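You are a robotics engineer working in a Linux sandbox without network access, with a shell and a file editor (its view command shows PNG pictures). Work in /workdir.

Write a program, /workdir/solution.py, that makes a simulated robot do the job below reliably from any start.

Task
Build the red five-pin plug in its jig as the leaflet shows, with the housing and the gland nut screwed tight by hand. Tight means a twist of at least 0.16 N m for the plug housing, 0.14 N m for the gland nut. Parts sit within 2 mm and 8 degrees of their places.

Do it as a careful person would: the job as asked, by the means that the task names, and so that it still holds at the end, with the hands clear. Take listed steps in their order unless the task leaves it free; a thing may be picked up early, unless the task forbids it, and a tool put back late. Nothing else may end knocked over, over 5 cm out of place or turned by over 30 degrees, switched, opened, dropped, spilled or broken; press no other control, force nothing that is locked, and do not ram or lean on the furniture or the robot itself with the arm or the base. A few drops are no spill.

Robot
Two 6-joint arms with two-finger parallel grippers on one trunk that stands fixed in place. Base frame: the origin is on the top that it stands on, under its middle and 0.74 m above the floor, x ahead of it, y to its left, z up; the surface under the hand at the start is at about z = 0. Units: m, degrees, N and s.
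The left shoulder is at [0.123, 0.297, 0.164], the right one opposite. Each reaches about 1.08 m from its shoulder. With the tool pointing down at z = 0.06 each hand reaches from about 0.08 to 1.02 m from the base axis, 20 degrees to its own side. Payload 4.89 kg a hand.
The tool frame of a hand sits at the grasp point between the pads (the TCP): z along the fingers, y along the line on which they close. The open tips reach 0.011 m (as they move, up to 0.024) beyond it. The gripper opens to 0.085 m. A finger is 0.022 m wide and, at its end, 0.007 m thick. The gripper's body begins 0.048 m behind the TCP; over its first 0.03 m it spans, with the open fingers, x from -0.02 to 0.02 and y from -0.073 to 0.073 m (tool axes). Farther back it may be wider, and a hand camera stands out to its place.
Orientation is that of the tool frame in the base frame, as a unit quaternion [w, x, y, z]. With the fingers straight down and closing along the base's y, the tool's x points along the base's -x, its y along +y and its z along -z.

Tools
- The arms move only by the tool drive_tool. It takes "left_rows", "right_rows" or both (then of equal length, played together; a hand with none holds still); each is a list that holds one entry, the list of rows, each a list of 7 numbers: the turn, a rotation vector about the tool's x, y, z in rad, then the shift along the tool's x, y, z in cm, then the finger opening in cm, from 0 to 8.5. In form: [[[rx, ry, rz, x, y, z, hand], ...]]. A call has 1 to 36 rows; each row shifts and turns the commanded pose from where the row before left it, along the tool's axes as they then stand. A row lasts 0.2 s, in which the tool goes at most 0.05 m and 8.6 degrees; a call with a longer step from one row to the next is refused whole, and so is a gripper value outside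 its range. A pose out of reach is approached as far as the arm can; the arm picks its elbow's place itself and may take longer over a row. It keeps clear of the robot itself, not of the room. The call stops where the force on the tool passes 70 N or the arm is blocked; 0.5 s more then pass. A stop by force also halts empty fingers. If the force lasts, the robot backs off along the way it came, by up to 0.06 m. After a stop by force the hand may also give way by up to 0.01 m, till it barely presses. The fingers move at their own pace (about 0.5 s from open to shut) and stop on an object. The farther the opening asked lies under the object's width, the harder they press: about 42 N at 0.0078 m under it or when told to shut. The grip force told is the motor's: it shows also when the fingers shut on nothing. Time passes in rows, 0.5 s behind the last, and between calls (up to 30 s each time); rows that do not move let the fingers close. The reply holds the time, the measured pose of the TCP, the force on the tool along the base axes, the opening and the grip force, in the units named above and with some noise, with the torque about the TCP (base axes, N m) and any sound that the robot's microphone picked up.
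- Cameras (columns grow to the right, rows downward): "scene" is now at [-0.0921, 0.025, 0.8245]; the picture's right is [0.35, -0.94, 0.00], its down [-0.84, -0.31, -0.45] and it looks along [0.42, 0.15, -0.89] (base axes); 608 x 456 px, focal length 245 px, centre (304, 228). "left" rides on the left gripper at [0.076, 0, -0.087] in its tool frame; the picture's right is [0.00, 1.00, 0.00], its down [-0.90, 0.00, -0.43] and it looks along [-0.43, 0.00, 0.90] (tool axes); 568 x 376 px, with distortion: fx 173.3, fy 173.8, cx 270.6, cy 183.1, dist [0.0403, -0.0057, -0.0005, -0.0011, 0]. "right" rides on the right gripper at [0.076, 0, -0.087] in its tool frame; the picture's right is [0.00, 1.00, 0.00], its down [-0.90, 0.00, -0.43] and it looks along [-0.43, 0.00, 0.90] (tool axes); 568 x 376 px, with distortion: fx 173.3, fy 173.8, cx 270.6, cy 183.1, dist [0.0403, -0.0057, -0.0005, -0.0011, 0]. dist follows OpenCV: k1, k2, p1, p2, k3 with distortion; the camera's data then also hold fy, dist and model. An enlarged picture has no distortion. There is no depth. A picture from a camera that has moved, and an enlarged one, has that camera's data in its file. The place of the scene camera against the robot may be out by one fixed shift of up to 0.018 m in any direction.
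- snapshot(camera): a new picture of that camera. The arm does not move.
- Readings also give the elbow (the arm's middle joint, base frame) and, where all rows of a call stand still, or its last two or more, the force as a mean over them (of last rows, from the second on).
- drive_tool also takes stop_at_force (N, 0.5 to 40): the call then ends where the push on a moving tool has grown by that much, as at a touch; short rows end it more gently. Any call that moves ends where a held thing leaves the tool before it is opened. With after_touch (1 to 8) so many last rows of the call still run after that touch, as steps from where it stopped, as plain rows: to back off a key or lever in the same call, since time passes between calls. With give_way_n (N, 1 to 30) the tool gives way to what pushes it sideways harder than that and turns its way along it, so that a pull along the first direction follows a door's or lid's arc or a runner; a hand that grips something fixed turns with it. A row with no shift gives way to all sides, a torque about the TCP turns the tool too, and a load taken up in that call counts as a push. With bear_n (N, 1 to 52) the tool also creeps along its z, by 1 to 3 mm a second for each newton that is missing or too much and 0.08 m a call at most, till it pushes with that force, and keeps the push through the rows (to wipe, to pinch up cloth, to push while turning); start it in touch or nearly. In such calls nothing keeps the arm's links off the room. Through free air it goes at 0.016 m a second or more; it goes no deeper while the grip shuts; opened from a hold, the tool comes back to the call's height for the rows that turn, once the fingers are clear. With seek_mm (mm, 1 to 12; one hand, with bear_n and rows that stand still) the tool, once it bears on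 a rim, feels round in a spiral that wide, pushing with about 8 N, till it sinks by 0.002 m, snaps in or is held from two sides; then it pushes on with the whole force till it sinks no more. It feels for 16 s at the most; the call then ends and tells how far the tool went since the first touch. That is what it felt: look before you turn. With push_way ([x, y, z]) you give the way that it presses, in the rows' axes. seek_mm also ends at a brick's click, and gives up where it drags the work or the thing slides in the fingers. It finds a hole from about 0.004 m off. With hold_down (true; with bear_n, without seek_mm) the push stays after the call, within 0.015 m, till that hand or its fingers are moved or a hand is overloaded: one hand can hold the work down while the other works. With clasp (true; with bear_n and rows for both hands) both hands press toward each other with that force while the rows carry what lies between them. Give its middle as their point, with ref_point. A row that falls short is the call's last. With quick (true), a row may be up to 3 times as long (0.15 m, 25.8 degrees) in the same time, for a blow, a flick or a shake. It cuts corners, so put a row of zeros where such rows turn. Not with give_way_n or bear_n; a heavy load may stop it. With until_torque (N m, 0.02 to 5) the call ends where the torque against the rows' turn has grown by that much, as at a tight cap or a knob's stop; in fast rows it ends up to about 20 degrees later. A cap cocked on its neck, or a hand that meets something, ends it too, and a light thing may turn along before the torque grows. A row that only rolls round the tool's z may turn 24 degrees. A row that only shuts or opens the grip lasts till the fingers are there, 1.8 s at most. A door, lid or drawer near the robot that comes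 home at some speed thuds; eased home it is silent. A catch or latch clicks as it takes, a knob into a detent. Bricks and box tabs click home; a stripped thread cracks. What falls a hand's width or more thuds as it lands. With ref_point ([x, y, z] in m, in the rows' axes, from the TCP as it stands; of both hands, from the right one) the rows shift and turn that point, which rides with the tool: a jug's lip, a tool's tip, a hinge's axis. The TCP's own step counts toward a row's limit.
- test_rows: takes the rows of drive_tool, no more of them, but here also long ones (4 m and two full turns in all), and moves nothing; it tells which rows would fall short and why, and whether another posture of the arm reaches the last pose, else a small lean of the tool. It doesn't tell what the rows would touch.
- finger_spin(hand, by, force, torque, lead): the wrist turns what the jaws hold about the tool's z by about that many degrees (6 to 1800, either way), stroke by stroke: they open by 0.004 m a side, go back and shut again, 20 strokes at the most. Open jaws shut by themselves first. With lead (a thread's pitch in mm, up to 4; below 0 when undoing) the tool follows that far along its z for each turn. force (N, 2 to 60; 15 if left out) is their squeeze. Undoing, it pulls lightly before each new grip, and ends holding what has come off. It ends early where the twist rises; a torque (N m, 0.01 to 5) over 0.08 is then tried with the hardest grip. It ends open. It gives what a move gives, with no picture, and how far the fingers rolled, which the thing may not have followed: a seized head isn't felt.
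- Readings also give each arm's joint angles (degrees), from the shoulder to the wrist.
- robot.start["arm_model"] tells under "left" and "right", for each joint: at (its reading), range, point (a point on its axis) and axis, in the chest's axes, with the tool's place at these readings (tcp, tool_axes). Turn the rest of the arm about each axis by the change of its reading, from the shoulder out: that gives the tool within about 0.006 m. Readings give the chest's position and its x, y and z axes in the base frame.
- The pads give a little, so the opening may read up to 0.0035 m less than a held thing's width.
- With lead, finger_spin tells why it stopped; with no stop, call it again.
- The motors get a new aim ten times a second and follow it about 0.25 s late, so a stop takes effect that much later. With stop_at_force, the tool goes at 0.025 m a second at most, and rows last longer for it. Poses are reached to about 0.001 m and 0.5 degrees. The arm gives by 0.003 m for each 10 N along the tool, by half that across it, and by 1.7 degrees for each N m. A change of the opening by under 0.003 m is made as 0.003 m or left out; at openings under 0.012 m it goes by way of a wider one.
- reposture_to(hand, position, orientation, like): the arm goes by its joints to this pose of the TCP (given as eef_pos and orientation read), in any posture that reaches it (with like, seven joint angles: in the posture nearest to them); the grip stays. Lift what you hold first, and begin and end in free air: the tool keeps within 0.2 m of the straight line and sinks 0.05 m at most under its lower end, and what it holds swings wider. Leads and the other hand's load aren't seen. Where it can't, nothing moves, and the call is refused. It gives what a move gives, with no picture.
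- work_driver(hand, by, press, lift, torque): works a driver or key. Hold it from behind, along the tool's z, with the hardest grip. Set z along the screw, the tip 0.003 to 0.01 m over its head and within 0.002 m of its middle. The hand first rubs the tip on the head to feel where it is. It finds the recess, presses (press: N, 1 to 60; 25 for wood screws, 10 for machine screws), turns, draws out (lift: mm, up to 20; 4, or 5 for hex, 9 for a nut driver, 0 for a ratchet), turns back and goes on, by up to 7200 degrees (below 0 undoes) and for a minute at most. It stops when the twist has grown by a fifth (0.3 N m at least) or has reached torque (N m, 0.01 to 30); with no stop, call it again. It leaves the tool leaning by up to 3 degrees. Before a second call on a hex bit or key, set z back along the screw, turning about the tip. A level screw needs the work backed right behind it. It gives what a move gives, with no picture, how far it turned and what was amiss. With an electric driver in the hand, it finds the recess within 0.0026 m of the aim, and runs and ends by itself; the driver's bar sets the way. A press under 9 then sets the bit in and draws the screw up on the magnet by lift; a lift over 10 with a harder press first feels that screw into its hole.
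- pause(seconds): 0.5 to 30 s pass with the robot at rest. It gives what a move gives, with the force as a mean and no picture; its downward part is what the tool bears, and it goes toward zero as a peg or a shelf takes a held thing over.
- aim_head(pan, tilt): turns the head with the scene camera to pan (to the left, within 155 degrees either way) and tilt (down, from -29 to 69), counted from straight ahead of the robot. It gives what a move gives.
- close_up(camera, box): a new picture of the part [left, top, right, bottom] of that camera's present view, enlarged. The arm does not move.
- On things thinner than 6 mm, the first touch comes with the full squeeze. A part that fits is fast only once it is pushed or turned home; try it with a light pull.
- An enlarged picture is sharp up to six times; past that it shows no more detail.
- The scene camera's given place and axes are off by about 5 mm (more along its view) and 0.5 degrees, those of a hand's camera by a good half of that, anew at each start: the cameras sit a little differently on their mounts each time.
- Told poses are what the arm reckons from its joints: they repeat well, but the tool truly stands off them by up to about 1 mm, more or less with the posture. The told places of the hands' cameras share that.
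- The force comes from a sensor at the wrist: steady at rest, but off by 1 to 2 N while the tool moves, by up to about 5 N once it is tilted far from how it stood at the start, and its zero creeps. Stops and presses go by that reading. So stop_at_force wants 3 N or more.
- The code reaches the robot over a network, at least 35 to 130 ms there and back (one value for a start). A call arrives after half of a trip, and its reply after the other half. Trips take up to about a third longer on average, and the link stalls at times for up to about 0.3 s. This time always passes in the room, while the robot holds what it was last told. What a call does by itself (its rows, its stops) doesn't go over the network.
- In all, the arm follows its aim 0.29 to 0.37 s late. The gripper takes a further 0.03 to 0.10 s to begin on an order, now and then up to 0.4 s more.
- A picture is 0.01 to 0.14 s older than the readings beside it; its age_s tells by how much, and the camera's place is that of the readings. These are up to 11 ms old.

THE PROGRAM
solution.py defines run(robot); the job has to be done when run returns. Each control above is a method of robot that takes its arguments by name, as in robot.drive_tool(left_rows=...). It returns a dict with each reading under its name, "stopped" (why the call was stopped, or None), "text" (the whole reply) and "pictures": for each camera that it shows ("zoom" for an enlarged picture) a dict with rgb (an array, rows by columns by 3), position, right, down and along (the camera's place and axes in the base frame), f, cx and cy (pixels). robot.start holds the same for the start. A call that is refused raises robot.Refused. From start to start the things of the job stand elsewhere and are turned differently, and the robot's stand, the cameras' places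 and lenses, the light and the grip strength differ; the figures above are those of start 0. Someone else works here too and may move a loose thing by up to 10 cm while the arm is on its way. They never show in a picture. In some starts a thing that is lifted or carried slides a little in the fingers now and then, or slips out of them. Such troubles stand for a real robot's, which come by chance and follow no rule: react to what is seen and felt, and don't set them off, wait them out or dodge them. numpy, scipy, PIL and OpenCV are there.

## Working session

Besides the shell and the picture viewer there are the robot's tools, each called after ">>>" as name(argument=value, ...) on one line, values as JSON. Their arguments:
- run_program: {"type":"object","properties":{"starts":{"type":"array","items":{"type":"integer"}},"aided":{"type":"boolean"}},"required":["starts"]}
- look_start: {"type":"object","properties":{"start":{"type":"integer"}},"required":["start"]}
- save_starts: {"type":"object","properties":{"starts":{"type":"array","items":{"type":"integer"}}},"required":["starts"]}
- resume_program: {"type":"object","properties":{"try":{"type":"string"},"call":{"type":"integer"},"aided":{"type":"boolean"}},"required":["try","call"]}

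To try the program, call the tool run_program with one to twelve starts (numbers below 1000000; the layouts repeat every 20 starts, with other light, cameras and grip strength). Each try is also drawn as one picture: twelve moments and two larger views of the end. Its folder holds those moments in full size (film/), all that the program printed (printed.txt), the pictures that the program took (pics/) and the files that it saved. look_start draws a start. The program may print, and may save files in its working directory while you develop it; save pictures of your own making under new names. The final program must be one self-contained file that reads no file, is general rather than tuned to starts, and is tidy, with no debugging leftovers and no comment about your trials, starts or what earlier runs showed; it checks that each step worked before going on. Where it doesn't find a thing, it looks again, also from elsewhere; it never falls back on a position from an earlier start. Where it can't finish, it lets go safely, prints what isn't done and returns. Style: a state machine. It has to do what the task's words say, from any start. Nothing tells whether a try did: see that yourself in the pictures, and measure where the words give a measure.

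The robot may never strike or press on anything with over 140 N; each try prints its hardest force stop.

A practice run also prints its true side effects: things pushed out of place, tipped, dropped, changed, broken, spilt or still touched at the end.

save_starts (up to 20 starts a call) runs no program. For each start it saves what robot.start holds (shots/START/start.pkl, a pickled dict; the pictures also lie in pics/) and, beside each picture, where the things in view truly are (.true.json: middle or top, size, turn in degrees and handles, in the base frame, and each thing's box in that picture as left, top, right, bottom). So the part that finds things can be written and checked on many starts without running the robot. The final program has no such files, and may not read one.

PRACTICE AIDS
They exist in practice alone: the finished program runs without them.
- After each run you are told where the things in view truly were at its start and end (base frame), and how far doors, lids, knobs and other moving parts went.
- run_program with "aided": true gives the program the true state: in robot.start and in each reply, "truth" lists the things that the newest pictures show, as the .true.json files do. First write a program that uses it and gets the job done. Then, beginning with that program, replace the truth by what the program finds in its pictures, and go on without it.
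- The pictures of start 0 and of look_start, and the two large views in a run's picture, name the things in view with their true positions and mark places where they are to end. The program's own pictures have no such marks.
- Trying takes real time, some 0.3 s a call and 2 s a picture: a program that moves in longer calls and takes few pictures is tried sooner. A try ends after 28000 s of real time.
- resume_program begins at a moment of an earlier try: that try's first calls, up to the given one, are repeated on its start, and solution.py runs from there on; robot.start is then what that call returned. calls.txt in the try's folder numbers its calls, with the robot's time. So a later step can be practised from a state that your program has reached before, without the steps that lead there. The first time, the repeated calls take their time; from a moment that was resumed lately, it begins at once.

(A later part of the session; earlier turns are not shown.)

View /workdir/v.png

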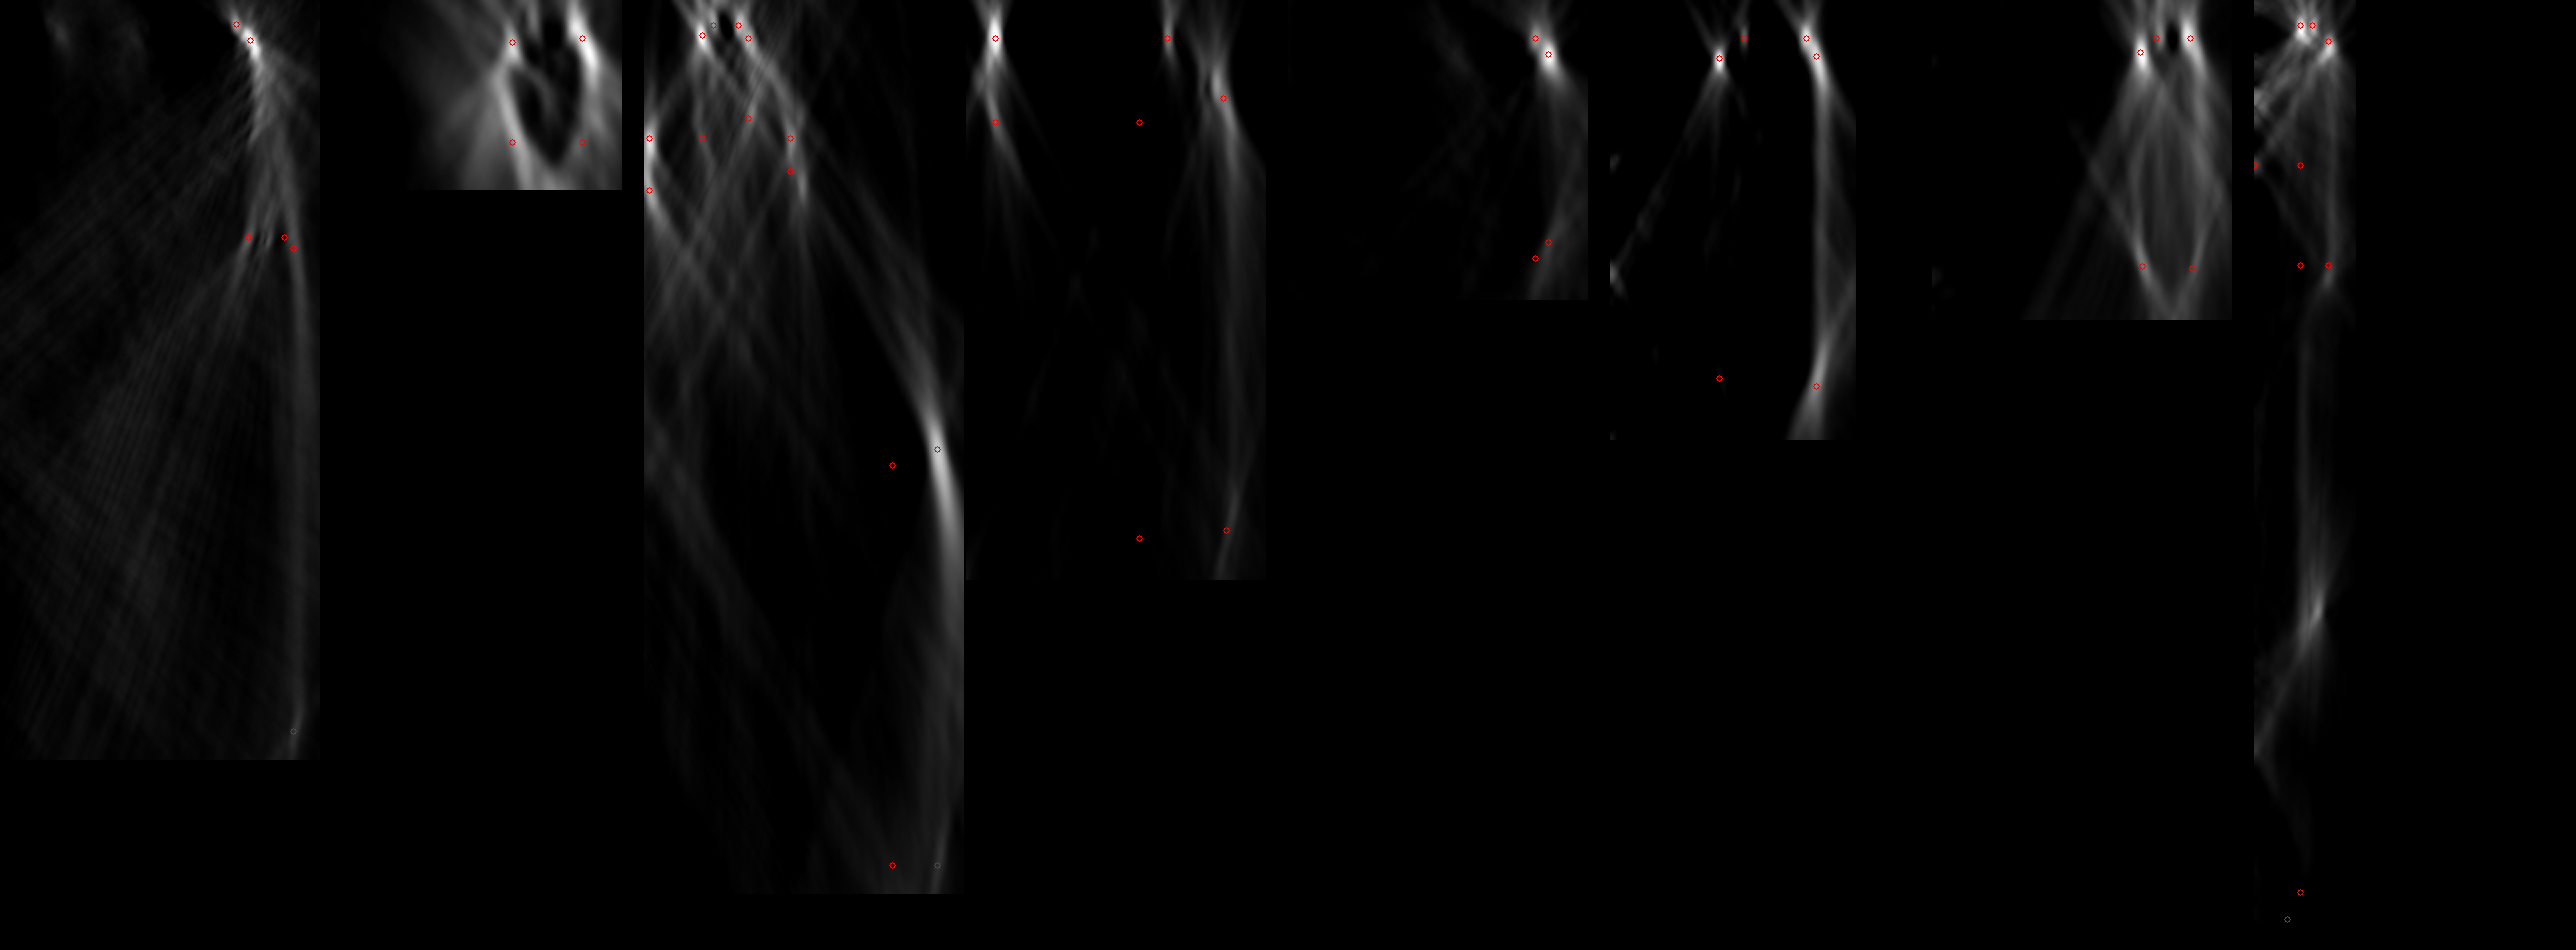

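```bash
cd /workdir; ls; ls src dev runs | head -120; cat src/a_base.py src/b_shapes.py
```

```text
dev
layouts.txt
pics
runs
sheet.py
sheet0.png
sheet12.png
sheet18.png
sheet6.png
shots
solution.py
src
start0
v.png
v2.png
v3.png
dev:
cal1.py
col.py
e1.py
e10.py
e11.py
e2.py
e3.py
e4.py
e5.py
e6.py
e7.py
e8.py
e9.py
lib0.py
m2.pkl
off.py
pk.py
prof.py
s1.py
s2.py
s3.py
s4.py
t1.py
t2.py
t3.py
t4.py
t5.py
t6.py
tile.py
top.py
vis0.py

runs:
002_start2
003_start2
004_start2
005_start2
006_start2
007_start2
008_start2
009_start2
010_start2
011_start2
012_start2
013_start2
014_start0
014_start1
014_start11
014_start13
014_start15
014_start16
014_start17
014_start18
014_start3
014_start4
014_start5
014_start9
015_start10
015_start12
015_start14
015_start17
015_start19
015_start6
015_start7
015_start8
016_start4
017_start2

src:
a_base.py
b_shapes.py
c_vision.py
d_arm.py
"""Builds the five-pin plug in its jig, with both arms and their hand cameras.

Lengths are in mm, angles in degrees, poses are 4x4 matrices in the base frame.
A part's frame has its origin in the middle of its foot, z along its axis and
x toward its key or its big hole.
"""
import cv2
import numpy as np
from scipy.optimize import least_squares
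from scipy.spatial.transform import Rotation

# ---------------------------------------------------------------- geometry

UP = np.array([0.0, 0.0, 1.0])
FINGERS_DOWN = np.diag([-1.0, 1.0, -1.0, 1.0])


def pose(position=(0, 0, 0), rotation=None):
    result = np.eye(4)
    result[:3, 3] = position
    if rotation is not None:
        result[:3, :3] = rotation
    return result


def shift(x=0.0, y=0.0, z=0.0):
    return pose((x, y, z))


def turn(x=0.0, y=0.0, z=0.0):
    return pose(rotation=Rotation.from_rotvec([x, y, z], degrees=True).as_matrix())


def nudge(values):
    """The pose made of three shifts and a rotation vector."""
    return shift(*values[:3]) @ turn(*values[3:])


def inverse(frame):
    return np.linalg.inv(frame)


def apply(frame, points):
    return np.asarray(points, float) @ frame[:3, :3].T + frame[:3, 3]


def origin(frame):
    return frame[:3, 3].copy()


def rotation_vector(frame):
    return Rotation.from_matrix(frame[:3, :3]).as_rotvec(degrees=True)


def wrap(angle):
    return (angle + 180.0) % 360.0 - 180.0


def unit(vectors):
    return vectors / (np.linalg.norm(vectors, axis=-1, keepdims=True) + 1e-9)


def bearing(vector):
    return np.degrees(np.arctan2(vector[1], vector[0]))


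def heading(tool):
    """The turn of a hand about the vertical; 0 when it closes along the base's y."""
    return wrap(bearing(tool[:3, 1]) - 90.0)


def tilt(frame):
    return np.degrees(np.arccos(np.clip(frame[2, 2], -1, 1)))


def standing(x, y, z, yaw=0.0):
    return shift(x, y, z) @ turn(z=yaw)


def pointing_down(x, y, z, yaw=0.0):
    return standing(x, y, z, yaw) @ FINGERS_DOWN


def finger_reach(gap):
    """How far the fingertips stand beyond the TCP; they swing on an arc."""
    return np.sqrt(57.5 ** 2 - (gap / 2 - 5.7) ** 2) - 33.0


class Trouble(Exception):
    """A step cannot be finished."""


# ---------------------------------------------------------------- shapes

NOTHING, MAT, BLUE, ORANGE, RED, BRASS, DARK, LIGHT = range(8)
HOLE_CIRCLE = 13.25
HOLE_SPOTS = HOLE_CIRCLE * np.array([[np.cos(a), np.sin(a)] for a in np.radians(72.0 * np.arange(5))])


def circle(radius, height, count=48, middle=(0.0, 0.0)):
    """Points on a level circle, and the tangents there."""
    angles = np.linspace(0, 2 * np.pi, count, endpoint=False)
    outward = np.c_[np.cos(angles), np.sin(angles), np.zeros(count)]
    return radius * outward + [*middle, height], np.cross(UP, outward)


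def line(start, end, spacing=1.5):
    """Points on a straight line, and the tangents there."""
    start, end = np.asarray(start, float), np.asarray(end, float)
    count = max(2, int(np.linalg.norm(end - start) / spacing))
    shares = (np.arange(count)[:, None] + 0.5) / count
    return start + shares * (end - start), np.tile(unit(end - start), (count, 1))


class Shape:
    """A turned part: its outside and its bore as (radius, height) from the foot up.

    `holes` are the radii of the five pin holes, `lines` further straight edges,
    and `top` is (height, colour) where the upper end has a colour of its own.
    """

    def __init__(self, name, colour, outside, bore=(), holes=(), lines=(), top=None):
        self.name, self.colour, self.top = name, colour, top
        self.outside, self.bore = np.array(outside, float), np.array(bore, float).reshape(-1, 2)
        self.holes = list(zip(HOLE_SPOTS, holes))
        self.radius, self.height = self.outside.max(axis=0)
        self.keyed = bool(holes or lines)
        rims = [(r, z, (0, 0)) for r, z in (*self.outside, *self.bore)]
        for middle, radius in self.holes:
            rims += [(radius, self.height - 0.8, middle), (radius + 0.75, self.height, middle), (radius, 0.8, middle)]
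        spacing = np.clip(self.radius / 12, 0.8, 2.5)
        edges = [circle(r, z, int(max(16, 2 * np.pi * r / spacing)), middle) for r, z, middle in rims]
        edges += [line(*ends) for ends in lines]
        self.points, self.tangents = (np.vstack(column) for column in zip(*edges))
        self.rims = rims

    def contains(self, points, skin=0.25):
        x, y, z = np.moveaxis(points, -1, 0)
        distance = np.hypot(x, y)
        inside = (z > skin) & (z < self.height - skin)
        for level in (z - skin, z + skin):
            inside &= distance < np.interp(level, self.outside[:, 1], self.outside[:, 0]) - skin / 2
            if len(self.bore):
                inside &= distance > np.interp(level, self.bore[:, 1], self.bore[:, 0]) + skin / 2
        for middle, radius in self.holes:
            inside &= np.hypot(x - middle[0], y - middle[1]) > radius + skin + np.maximum(0, z - self.height + 0.8)
        return inside

    def edges(self, eye):
        """Points and tangents of all edges, with the outlines of the walls as seen from `eye`."""
        edges = [(self.points, self.tangents)]
        for (r0, z0), (r1, z1) in zip(self.outside, self.outside[1:]):
            if z1 - z0 < 4:
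                continue
            cosine = (r0 + (r1 - r0) / (z1 - z0) * (eye[2] - z0)) / max(np.hypot(*eye[:2]), 1e-6)
            if abs(cosine) < 0.95:
                for angle in np.radians(bearing(eye)) + np.array([-1, 1]) * np.arccos(cosine):
                    c, s = np.cos(angle), np.sin(angle)
                    edges.append(line((r0 * c, r0 * s, z0), (r1 * c, r1 * s, z1), 2.0))
        return (np.vstack(column) for column in zip(*edges))

    def sections(self):
        """Convex pieces as (points, colour), from the foot up."""
        for (r0, z0), (r1, z1) in zip(self.outside, self.outside[1:]):
            colour = self.top[1] if self.top and z0 >= self.top[0] else self.colour
            yield np.vstack([circle(r0, z0, 20)[0], circle(r1, z1, 20)[0]]), colour

    def openings(self):
        """For each through hole, the circles that one has to look through."""
        if len(self.bore):
            yield [circle(r, z, 20)[0] for r, z in self.bore]
        for middle, radius in self.holes:
            yield [circle(radius, z, 12, middle)[0] for z in (0, self.height)]


class Jig(Shape):
    """The jig; its frame is that of the shroud seated in it."""

    PLATE = 52.0
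    FLOOR = 12.0
    SLOT = 4.1

    def __init__(self):
        self.corners = self.PLATE * np.array([[1, 1, 0], [-1, 1, 0], [-1, -1, 0], [1, -1, 0]]) - 0.8 * UP
        sides = [(0.93 * a + 0.07 * b, 0.07 * a + 0.93 * b) for a, b in zip(self.corners, np.roll(self.corners, 1, 0))]
        slot = [((30, y, z), (37, y, z)) for y in (-self.SLOT, self.SLOT) for z in (0, 13)]
        super().__init__("jig", LIGHT, [(38, 0), (38, 13), (37, 14)], [(28.5, 0), (28.5, 13), (29.5, 14)],
                         lines=sides + slot)
        x, y = self.points[:, :2].T
        keep = (x < 0) | (x > 40) | (np.abs(y) > self.SLOT - 0.1)
        self.points, self.tangents = self.points[keep], self.tangents[keep]

    def contains(self, points, skin=0.25):
        return super().contains(points, skin) & ((points[..., 0] < 0) | (np.abs(points[..., 1]) > self.SLOT + skin))

    def sections(self):
        yield np.vstack([self.corners, self.corners - 6 * UP]), LIGHT

    def openings(self):
        return []


def pin(name, head, shaft, bore):
    return Shape(name, BRASS, [(shaft - 1.0, 0), (shaft, 2), (shaft, 49), (head, 49), (head, 65.8), (head - 1.15, 67)],
                 [(0, 56.5), (bore, 56.5), (bore, 67)])


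LABEL = [((x, -4.3, 53), (x, 4.3, 53)) for x in (19.3, 22.3)]
JIG = Jig()
SHROUD = Shape("shroud", RED, [(28, 0), (28, 36.2), (27.3, 37), (24.6, 37), (24.8, 51.8), (23.7, 53)],
               holes=(4.0, 2.95, 2.95, 2.95, 2.95), lines=LABEL, top=(37, LIGHT))
GASKET = Shape("gasket", DARK, [(28.6, 0.3), (28.6, 5.5)], [(25.15, 0.3), (25.15, 5.3)])
EARTH_PIN = pin("earth pin", 5.55, 3.5, 3.5)
THIN_PIN = pin("thin pin", 4.35, 2.5, 2.3)
PIN_TOP = Shape("pin", BRASS, [(4.4, 0), (4.4, 1)])
RETAINER = Shape("retainer", DARK, [(22, 0), (22.6, 0.8), (22.6, 10.2), (22, 11)], holes=(6.25, 5.1, 5.1, 5.1, 5.1))
HOUSING = Shape("housing", RED, [(28.4, 0), (28.4, 31.2), (17.4, 52), (17.4, 54.5), (14.2, 56), (14.2, 62), (13.5, 63)],
                [(25, 0), (25, 30), (6.8, 50.6), (6.8, 54.5), (10.75, 54.5), (10.75, 62.2), (11.6, 63)])
SEAL = Shape("cable seal", DARK, [(10.3, 0.6), (10.3, 17.1), (9.8, 18)], [(5.45, 1), (5.45, 17), (6.7, 18)])
RING = Shape("clamp ring", LIGHT, [(13.2, 0.5), (13.1, 12)], [(10.7, 0.6), (10.6, 11.3), (11.4, 12)])
NUT = Shape("gland nut", LIGHT, [(18.5, 0.4), (18.4, 22), (15.6, 25)], [(14.2, 0), (14.2, 20.8), (6.95, 20.8), (6.95, 25)])
```

```bash
cd /workdir; cat src/c_vision.py src/d_arm.py; cat dev/off.py dev/s4.py dev/pk.py
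```

```text
# ---------------------------------------------------------------- vision

CAMERA = shift(76.0, 0.0, -86.3) @ turn(y=-25.46) @ turn(z=90.0)


class View:
    """An undistorted picture of a hand camera, with the hand's pose when it was taken."""

    def __init__(self, picture, tcp, gap, mount):
        self.rgb = cv2.GaussianBlur(picture["rgb"].astype(np.float32), (0, 0), 0.8)
        self.size = np.array(self.rgb.shape[1::-1])
        self.focal = picture["f"]
        self.middle = np.array([picture["cx"], picture["cy"]]) - 0.5
        axes = np.array([picture["right"], picture["down"], picture["along"]]).T
        self.tool = pose(tcp, Rotation.from_matrix(axes @ CAMERA[:3, :3].T).as_matrix())
        self.gap = gap
        self.colours = self.name_colours()
        self.set_mount(mount)

    def set_mount(self, mount):
        self.camera = self.tool @ CAMERA @ nudge(mount)
        self.eye = origin(self.camera)

    def name_colours(self):
        red, green, blue = np.moveaxis(np.log(self.rgb + 4), -1, 0)
        warm, cool, level = red - green, blue - green, np.log(self.rgb.max(axis=2) + 4)
        colours = np.select(
            [(warm > 0.5) & (cool > -0.2), warm > 0.42, (warm > -0.12) & (cool < -0.36),
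             cool > 0.24, warm < -0.2], [RED, ORANGE, BRASS, BLUE, MAT], NOTHING).astype(np.uint8)
        gain = np.array([0, 0, 0.45, 0.7, 0.42, 0.7])
        plain = colours == NOTHING
        mat_level = np.median((level - gain[colours])[~plain]) if not plain.all() else np.log(110)
        colours[plain] = np.where(level[plain] < mat_level - 0.15, DARK, LIGHT)
        colours[plain & (warm < -0.11) & (cool < 0.03) & (abs(level - mat_level - 0.2) < 0.35)] = MAT
        colours[(level < mat_level - 1.0) | (colours == BLUE) & (level < mat_level - 0.05) & (cool < 0.48)] = DARK
        return colours

    def project(self, points):
        local = (points - self.eye) @ self.camera[:3, :3]
        return self.focal * local[..., :2] / np.maximum(local[..., 2:], 1.0) + self.middle

    def ray(self, pixels):
        pixels = (np.asarray(pixels, float) - self.middle) / self.focal
        return np.concatenate([pixels, np.ones_like(pixels[..., :1])], axis=-1) @ self.camera[:3, :3].T

    def on_level(self, pixels, height):
        ray = self.ray(pixels)
        return self.eye + ray * (height - self.eye[2]) / np.minimum(ray[..., 2:], -1e-3)

    def scale(self, point):
        """Pixels per mm at a point."""
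        return self.focal / max((point - self.eye) @ self.camera[:3, 2], 1.0)

    def hand_contains(self, points):
        x, y, z = np.moveaxis(apply(inverse(self.tool), points), -1, 0)
        back = finger_reach(self.gap) - z
        aside = np.abs(y) - self.gap / 2
        finger = (back > -1) & (np.abs(x) < 12) & (aside > -0.3) & (aside < np.where(back < 14, 9, 17))
        linkage = (back > 34) & (np.abs(x) < 20) & (aside > -0.3) & (np.abs(y) < 76)
        return finger | linkage | ((z < -46) & (np.abs(x) < 36) & (np.abs(y) < 76))

    def sees(self, points, blockers):
        """Which points lie in the picture, hidden neither by the hand nor by (shape, pose) blockers."""
        pixels = self.project(points)
        seen = ((pixels > 2) & (pixels < self.size - 3)).all(axis=1)
        steps = np.r_[np.arange(0.5, 6, 0.7), np.arange(6, 80, 2.0)]
        rays = points[:, None] + steps[:, None] * unit(self.eye - points)[:, None]
        for shape, frame in blockers:
            seen &= ~shape.contains(apply(inverse(frame), rays)).any(axis=1)
        near = self.eye + np.arange(50, 170, 2.0)[:, None] * unit(points - self.eye)[:, None]
        before = np.arange(50, 170, 2.0) < np.linalg.norm(points - self.eye, axis=1)[:, None]
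        return seen & ~(self.hand_contains(near) & before).any(axis=1)


class Edges:
    """The picture's edges that lie near the edges of a shape, searched across these."""

    def __init__(self, view, shape, frame, reach, blockers=()):
        points, tangents = shape.edges(apply(inverse(frame), view.eye))
        world = apply(frame, points)
        seen = view.sees(world, [(shape, frame), *blockers])
        self.seen = seen
        self.view, self.points, self.scale = view, points[seen], view.scale(world.mean(axis=0))
        self.pixels = view.project(world[seen])
        along = unit(view.project(apply(frame, self.points + 0.05 * tangents[seen])) - self.pixels)
        self.across = along[:, ::-1] * [1, -1]
        self.offsets = self.strengths = np.zeros((0, 5))
        if seen.any():
            self.find_peaks(along, reach * self.scale + 3)

    def find_peaks(self, along, reach):
        steps = np.arange(-np.ceil(reach), np.ceil(reach) + 0.1, 0.5)
        profile = 0
        for aside in (-1.2, 0, 1.2):
            grid = (self.pixels + aside * along)[:, None] + steps[:, None] * self.across[:, None]
            profile += cv2.remap(self.view.rgb, grid.astype(np.float32), None, cv2.INTER_CUBIC,
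                                 borderMode=cv2.BORDER_REPLICATE) / 3
        slope = np.linalg.norm(profile[:, 3:] - profile[:, :-3], axis=2) / 1.5
        before, here, after = slope[:, :-2], slope[:, 1:-1], slope[:, 2:]
        peaks = np.where((here >= before) & (here > after), here, 0)
        offsets = steps[1:-4] + 0.75 + 0.25 * (before - after) / np.minimum(before - 2 * here + after, -1e-6)
        best = np.argsort(-peaks, axis=1)[:, :5]
        peaks = np.take_along_axis(peaks, best, 1)
        self.offsets = np.where(peaks > 0, np.take_along_axis(offsets, best, 1), 1e3)
        self.strengths = peaks ** 2 / (peaks ** 2 + 25)

    def moved(self, frame):
        """How far, in pixels, each edge point goes across its edge with the shape in `frame`."""
        return ((self.view.project(apply(frame, self.points)) - self.pixels) * self.across).sum(axis=1)

    def match(self, moved, slack):
        """For each point, the best edge near it: how well it fits and where it lies."""
        width = max(0.8, slack * self.scale)
        fit = self.strengths * np.exp(-0.5 * ((moved[..., None] - self.offsets) / width) ** 2)
        if moved.ndim > 1:
            return fit.max(axis=-1), None
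        rows, best = np.arange(len(moved)), fit.argmax(axis=1)
        return fit[rows, best], self.offsets[rows, best]


def fit_pose(views, shape, frame, freedom, blockers=(), pivot=None, tries=1500):
    """Fits a shape's edges to pictures. Returns its pose and the share of its edges found.

    `freedom` tells how far it may shift along and turn about the axes of `pivot`, which
    are the base's axes at the shape's middle unless given.
    """
    freedom = np.asarray(freedom, float)
    pivot = shift(*apply(frame, UP * shape.height / 2)) if pivot is None else pivot
    rest, free = inverse(pivot) @ frame, np.flatnonzero(freedom)
    basis = np.eye(6)[free] * freedom
    random = np.random.default_rng(0)
    values, support = np.zeros(len(free)), 0.0

    def placed(values):
        return pivot @ nudge(values @ basis) @ rest

    arm = np.linalg.norm(apply(rest, shape.points), axis=1).mean()
    span = np.linalg.norm(freedom[:3]) + np.radians(np.linalg.norm(freedom[3:])) * arm
    for share in (1.0, 0.35, 0.12, 0.0):
        found = [Edges(view, shape, placed(values), min(share * span, 8) + 0.5, blockers) for view in views]
        found = [edges for edges in found if len(edges.points) > 8]
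        if not found:
            return frame, 0.0
        slopes = [np.array([edges.moved(placed(values + 0.01 * axis)) for axis in np.eye(len(free))]) * 100
                  for edges in found]
        slack = np.clip(share * span / 8, 0.15, 0.7)
        change = np.zeros(len(free))
        if share:
            trials = random.uniform(-share, share, (tries, len(free))) * random.uniform(0.3, 1, (tries, 1)) ** 0.5
            trials[0] = 0
            scores = 0
            for edges, slope in zip(found, slopes):
                some = random.permutation(len(edges.points))[:250]
                width = max(0.8, slack * edges.scale)
                apart = ((trials @ slope[:, some])[..., None] - edges.offsets[some]) / width
                scores += (edges.strengths[some] / (1 + apart ** 2)).max(axis=-1).sum(axis=1)
            change = trials[np.argmax(scores)]
        for _ in range(5):
            normal, pull = np.eye(len(free)) * 4.0, -4.0 * values
            for edges, slope in zip(found, slopes):
                weights, offsets = edges.match(change @ slope, slack)
                weights = weights / max(1.0, 0.25 * edges.scale) ** 2
                normal += (slope * weights) @ slope.T
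                pull += (slope * weights) @ offsets
            change = np.linalg.solve(normal, pull)
        values = values + change
        support = np.concatenate([edges.match(change @ slope, 0.2)[0] for edges, slope in zip(found, slopes)]).mean()
    return placed(values), float(support)


def paint(view, shape, frame):
    """The colours that a shape would show in a picture."""
    image = np.zeros(view.size[::-1], np.uint8)

    def fill(target, points, value):
        corners = np.clip(view.project(apply(frame, points)), -2000, 2000)
        cv2.fillConvexPoly(target, cv2.convexHull(np.round(corners * 8).astype(np.int32)), value, shift=3)
        return target

    sections = list(shape.sections())
    for points, colour in sections if apply(inverse(frame), view.eye)[2] > shape.height / 2 else sections[::-1]:
        fill(image, points, colour)
    for rims in shape.openings():
        image[np.min([fill(np.zeros_like(image), rim, 1) for rim in rims], axis=0) > 0] = NOTHING
    return image


def match_colours(view, shape, frame, reach=0):
    """How well the colours in and around a shape's outline fit, at best within `reach` pixels; and where."""
    image = paint(view, shape, frame)
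    band = int(np.clip(np.ceil(2.5 * view.scale(origin(frame))), 3, 15))
    left, top, width, height = cv2.boundingRect(image)
    if min(width, height) < 3:
        return 0.0, np.zeros(2)
    pad = band + reach
    image = np.pad(image[top:top + height, left:left + width], band)
    seen = np.pad(view.colours, pad)[top:top + height + 2 * pad, left:left + width + 2 * pad]
    body = (image > 0).astype(np.uint8)
    around = (cv2.dilate(body, np.ones((2 * band + 1,) * 2)) - cv2.dilate(body, np.ones((3, 3)))).astype(np.float32)
    score = 0
    for colour in set(np.unique(image)) - {NOTHING}:
        weights = (image == colour) / body.sum() - around / around.sum()
        score += cv2.matchTemplate((seen == colour).astype(np.float32), weights.astype(np.float32), cv2.TM_CCORR)
    _, best, _, place = cv2.minMaxLoc(score)
    return best, np.array(place) - reach


def spot(view, shape, rest, least=0.4, cell=64):
    """Places where a shape shows in a picture, resting as `rest` does at the base's origin: (score, pose)."""
    middle = apply(rest, UP * shape.height / 2)
    found = []
    for row in range(0, view.size[1], cell):
        for column in range(0, view.size[0], cell):
            patch = view.colours[row:row + cell, column:column + cell]
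            if np.isin(patch, [shape.colour, shape.top[1] if shape.top else shape.colour]).sum() < 12:
                continue
            pixel = np.array([column, row]) + np.array(patch.shape[::-1]) / 2
            for reach in (cell // 2 + 4, 4):
                score, offset = match_colours(view, shape, shift(*(view.on_level(pixel, middle[2]) - middle)) @ rest, reach)
                pixel = pixel + offset
                if score < 0.7 * least:
                    break
            if score >= least:
                found.append((score, shift(*(view.on_level(pixel, middle[2]) - middle)) @ rest))
    return distinct(found, shape.radius)


def distinct(found, apart):
    """The best of (score, pose) findings that lie close together, best first."""
    kept = []
    for score, frame in sorted(found, key=lambda finding: -finding[0]):
        if all(np.linalg.norm(origin(frame)[:2] - origin(other)[:2]) > apart for _, other in kept):
            kept.append((score, frame))
    return kept


def calibrate(views, jig):
    """Finds how a camera sits on its mount from pictures of the jig. Returns mount, jig and the misfit."""
    frames = [fit_pose([view], JIG, fit_pose([view], JIG, jig, [8, 8, 0, 0, 0, 3])[0], [2, 2, 4, 0, 0, 1])[0]
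              for view in views]
    values = np.zeros(10)

    def jig_at(values):
        return shift(*values[6:9]) @ jig @ turn(z=values[9])

    def misfits(values):
        result = []
        for view, edges, (weights, offsets) in zip(views, found, matches):
            view.set_mount(values[:6])
            result.append(((edges.moved(jig_at(values)) - offsets) / edges.scale)[weights > 0.3])
        return np.concatenate([*result, values[:3] * 0.05, values[3:6] * 0.3, values[8:9]])

    for slack in (0.4, 0.3, 0.2):
        found = [Edges(view, JIG, frame, 1.0) for view, frame in zip(views, frames)]
        matches = [edges.match(np.zeros(len(edges.points)), slack) for edges in found]
        values = least_squares(misfits, values, loss="soft_l1", f_scale=0.1).x
        misfit = np.median(np.abs(misfits(values)))
        frames = [jig_at(values)] * len(views)
    return values[:6], frames[0], misfit


# ---------------------------------------------------------------- arms


class Arm:
    """One arm with its gripper and its camera."""

    def __init__(self, robot, side):
        self.robot, self.side = robot, side
        self.sign = 1 if side == "left" else -1
        self.reply = robot.start
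        self.lens = robot.start["pictures"][side]
        self.mount = np.zeros(6)
        self.opening = min(85.0, self.gap)
        self.aim, self.yaw = None, None
        self.accept_pose()

    def reading(self, name):
        return np.asarray(self.reply[f"{self.side}_{name}"], float)

    @property
    def tool(self):
        w, x, y, z = self.reading("orientation")
        return pose(self.reading("eef_pos") * 1000, Rotation.from_quat([x, y, z, w]).as_matrix())

    @property
    def gap(self):
        return float(self.reading("finger_gap")) * 1000

    def accept_pose(self):
        """Takes the measured pose as the commanded one, with the wrist's winding."""
        self.aim = self.tool
        joints = self.reading("joint angles")
        winding = self.sign * (joints[-1] - joints[0])
        self.yaw = winding + wrap(heading(self.aim) - winding)

    def rows_to(self, target, step, swing):
        """Rows along a straight line that never wind the wrist through its stop."""
        start, yaw = self.aim, self.yaw
        way = origin(target) - origin(start)
        spin = heading(target) - yaw
        lean = turn(z=-yaw) @ pose(rotation=start[:3, :3])
        tip = rotation_vector(inverse(lean) @ turn(z=-heading(target)) @ target)
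        count = int(np.ceil(max(np.linalg.norm(way) / step, (abs(spin) + np.linalg.norm(tip)) / swing, 1)))
        rows = []
        for share in np.arange(1, count + 1) / count:
            goal = shift(*(origin(start) + share * way)) @ turn(z=yaw + share * spin) @ lean @ turn(*(share * tip))
            change = inverse(self.aim) @ goal
            angles = np.round(np.radians(rotation_vector(change)), 3)
            travel = np.round(origin(change), 1)
            self.aim = self.aim @ shift(*travel) @ turn(*np.degrees(angles))
            rows.append([*map(float, angles), *map(float, travel / 10), self.opening / 10])
        self.yaw = yaw + spin
        return rows

    def rest_rows(self, count):
        return [[0.0] * 6 + [self.opening / 10] for _ in range(count)]

    def drive(self, rows, **options):
        for first in range(0, len(rows), 36):
            self.reply = self.robot.drive_tool(**{f"{self.side}_rows": [rows[first:first + 36]]}, **options)
            if self.reply["stopped"]:
                return False
        return True

    def move(self, *targets, opening=None, step=35.0, swing=8.0, settle=1):
        """Moves through the poses; tells whether the hand got to the last one."""
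        if opening is not None:
            self.opening = float(np.clip(opening, 0, 85))
        rows = [row for target in targets for row in self.rows_to(target, step, swing)]
        done = self.drive(rows + self.rest_rows(settle))
        miss = inverse(self.aim) @ self.tool
        if done and np.linalg.norm(origin(miss)) < 2.0 and np.linalg.norm(rotation_vector(miss)) < 1.2:
            return True
        self.accept_pose()
        return False

    def feel(self, way, force, step=2.0):
        """Moves by `way` until the hand meets something; tells whether it did."""
        start = self.aim
        if self.drive(self.rows_to(shift(*way) @ start, step, 8.0), stop_at_force=force):
            return False
        direction = unit(np.asarray(way, float))
        self.aim = shift(*(direction * (direction @ (origin(self.tool) - origin(start))))) @ start
        return True

    def grip(self, opening):
        self.opening = float(np.clip(opening, 0, 85))
        self.drive(self.rest_rows(1))
        return self.gap

    def look(self, point, size):
        """An enlarged picture that shows `size` mm around a point."""
        lens = self.lens
        x, y, depth = apply(inverse(self.tool @ CAMERA @ nudge(self.mount)), point)
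        height, width = lens["rgb"].shape[:2]
        depth = max(depth, 30.0)
        half = np.array([width, height]) * np.clip(lens["f"] * size / depth / height, 1 / 6, 1) / 2
        middle = lens["f"] * np.array([x, y]) / depth + [lens["cx"], lens["cy"]]
        middle = np.clip(middle, half, [width, height] - half)
        box = [int(round(value)) for value in (*(middle - half), *(middle + half))]
        picture = self.robot.close_up(camera=self.side, box=box)["pictures"]["zoom"]
        return View(picture, origin(self.tool), self.gap, self.mount)


import sys,glob,pickle,time,os
for n in ('a_base','b_shapes','c_vision'): exec(open(f'/workdir/src/{n}.py').read())
np.set_printoptions(precision=2,suppress=True,linewidth=200)
NAMES={'plug shroud':SHROUD,'plug housing':HOUSING,'gland nut':NUT,'pin retainer':RETAINER,'gasket':GASKET,'cable seal':SEAL,'clamp ring':RING,'thick earth pin':EARTH_PIN,'thin pin':THIN_PIN}
def load(f,mount=None,gap=85):
    d=pickle.load(open(f,'rb'))
    if 'picture' in d: v=View(d['picture'],d['tcp'],d['gap'],d.get('mount',np.zeros(6)) if mount is None else mount); v.raw=d['picture']['rgb']
    else: v=View(d,d['tcp']*1000,gap,np.zeros(6) if mount is None else mount); v.raw=d['rgb']
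    v.d=d; return v
PAL=np.array([[0,0,0],[0,120,0],[0,0,255],[255,128,0],[200,0,0],[255,255,0],[40,40,40],[255,255,255]],np.uint8)
def show(v,items=(),sc=1.5,txt='',crop=None):
    im=cv2.resize(v.raw,None,fx=sc,fy=sc,interpolation=cv2.INTER_CUBIC)
    for sh,fr in items:
        e=Edges(v,sh,fr,.5)
        if not len(e.points): continue
        w=e.match(np.zeros(len(e.points)),.2)[0]
        for u,q in zip((e.pixels+.5)*sc-.5,w): cv2.circle(im,(int(u[0]*16),int(u[1]*16)),13,(0,255,255) if q>.4 else (255,0,255),-1,cv2.LINE_AA,4)
    cv2.putText(im,txt,(4,14),0,.45,(255,255,0),1); return im
def sheet(ims,cols,name='/workdir/v.png'):
    H=max(i.shape[0] for i in ims)+2; W=max(i.shape[1] for i in ims)+2
    ims=[np.pad(i,((0,H-i.shape[0]),(0,W-i.shape[1]),(0,0))) for i in ims]
    while len(ims)%cols: ims.append(ims[0]*0)
    cv2.imwrite(name,np.vstack([np.hstack(ims[i:i+cols]) for i in range(0,len(ims),cols)])[:,:,::-1])
def conv(x):
    x=np.array(x); m=inverse(CAMERA)@shift(*(origin(CAMERA)+x[:3]))@turn(*x[3:])@pose(rotation=CAMERA[:3,:3]); return np.r_[origin(m),rotation_vector(m)]
M2={'left':conv([0.843,0.305,-3.33,-0.48,0.012,0.106]),'right':conv([-0.646,0.272,3.709,0.179,0.006,-0.032])}
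def resp(v,P,T):
    if not hasattr(v,'gx'): v.gx=cv2.Sobel(v.rgb,cv2.CV_32F,1,0,ksize=1)/2; v.gy=cv2.Sobel(v.rgb,cv2.CV_32F,0,1,ksize=1)/2
    u=v.project(P); t=unit(v.project(P+.05*T)-u); g=u.astype(np.float32).reshape(-1,u.shape[-2],2); t=t.reshape(g.shape)
    G=np.linalg.norm(cv2.remap(v.gx,g,None,cv2.INTER_CUBIC)*t[...,1:]-cv2.remap(v.gy,g,None,cv2.INTER_CUBIC)*t[...,:1],axis=-1)
    return (G/(G+10)).reshape(u.shape[:-1])
def rimscan(items,sh,w=1.6,quiet=False):
    g=np.arange(-w,w+.01,.1); DR,DZ=np.meshgrid(g,g,indexing='ij'); maps=[]
    groups={}
    for r,z,mid in sh.rims: groups.setdefault((round(r,2),round(z,2),bool(np.any(mid))),[]).append(mid)
    for (r,z,_),mids in groups.items():
        S=0;N=0
        for mid in mids:
          for v,fr in items:
            P,T=circle(r,z,60,mid); ok=v.sees(apply(fr,P),[(sh,fr)])
            if sh is JIG: ok&=(P[:,0]<0)|(abs(P[:,1])>5)
            if ok.sum()<2: continue
            o=np.cross(T,UP)[ok]; Q=P[ok]+DR.reshape(-1,1,1)*o+DZ.reshape(-1,1,1)*UP
            S=S+resp(v,apply(fr,Q),T[ok]@fr[:3,:3].T).sum(1); N+=ok.sum()
        if N<10: print('  rim',r,z,'unseen'); continue
        S=(S/N).reshape(DR.shape); mx=cv2.dilate(S,np.ones((5,5))); pk=sorted([(S[i,j],r+g[i],z+g[j]) for i,j in zip(*np.nonzero(S==mx))])[::-1][:2]
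        print('  rim',r,z,'n',N,'here %.2f'%S[len(g)//2,len(g)//2],' '.join('(%.1f,%.1f)%.2f'%(a,b,s) for s,a,b in pk))
import pickle
_look=Arm.look
def look(self,point,size,name):
    pic={}
    real=self.robot
    class R:
        def close_up(s,**k):
            r=real.close_up(**k); pic['p']=r['pictures']['zoom']; return r
    self.robot=R(); v=_look(self,point,size); self.robot=real
    pickle.dump(dict(picture=pic['p'],tcp=origin(self.tool),gap=self.gap,mount=self.mount),open(name+'.pkl','wb')); return v
def run(robot):
    A=[Arm(robot,s) for s in('left','right')]
    for a in A:
        x,y,z=origin(a.aim); a.move(pointing_down(x,y,380),opening=85)
    for a in A[::-1]: a.move(pointing_down(310,a.sign*330,380))
    P={'left':dict(shroud=(294,162,30,80),gasket=(218,124,7,70),housing=(253,236,35,90),nut=(178,202,16,55)),
       'right':dict(ret=(358,-177,10,55),seal=(355,-242,13,35),ring=(354,-294,10,35),pin=(202,-145,55,75))}
    for a in A:
        V=[]
        for k,(yaw,off,z,pitch) in enumerate([(0,0,90,0),(70,0,90,0),(70,55,90,0),(-70,55,90,0),(-70,0,90,0),(0,0,90,30)]):
            a.move(standing(300,0,z,yaw)@shift(off)@turn(y=pitch)@FINGERS_DOWN,settle=2); V.append(look(a,[300,0,18],125,f'cal_{a.side}{k}'))
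        a.mount,j,e=calibrate(V,standing(300,0,12,180)); print(a.mount.round(2),origin(j).round(2),e)
        for n,(x,y,z,size) in P[a.side].items():
            zz=100 if z>15 else 75
            for k,(yaw,off,pitch) in enumerate([(0,60,0),(0,0,0),(60,0,0),(-60,0,0),(-50,-30,-25),(50,-30,-25),(0,-50,-30)]):
                T=standing(x,y,zz+(20 if pitch else 0),yaw)@shift(off)@turn(y=pitch)@FINGERS_DOWN
                if k==0: a.move(shift(z=30)@T)
                if a.move(T,settle=2): look(a,[x,y,z],size,f'{n}{k}')
                else: print('no',n,k)
            a.move(pointing_down(*origin(a.aim)[:2],140))
        a.move(pointing_down(310,a.sign*330,250))
import sys,pickle,cv2,numpy as np
cols=int(sys.argv[1]); sc=float(sys.argv[2]); out=[]
for f in sys.argv[3:]:
    d=pickle.load(open(f,'rb')); i=d['picture']['rgb'][:,:,::-1]
    k=min(568/i.shape[1],376/i.shape[0])*sc
    i=cv2.resize(i,None,fx=k,fy=k,interpolation=cv2.INTER_CUBIC if k>1 else cv2.INTER_AREA)
    c=np.zeros((int(376*sc)+2,int(568*sc)+2,3),np.uint8); c[:i.shape[0],:i.shape[1]]=i
    cv2.putText(c,f.split('runs/')[-1][:-4],(4,14),0,.45,(0,255,255),1); out.append(c)
while len(out)%cols: out.append(out[0]*0)
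cv2.imwrite('/workdir/v.png',np.vstack([np.hstack(out[i:i+cols]) for i in range(0,len(out),cols)]))
```

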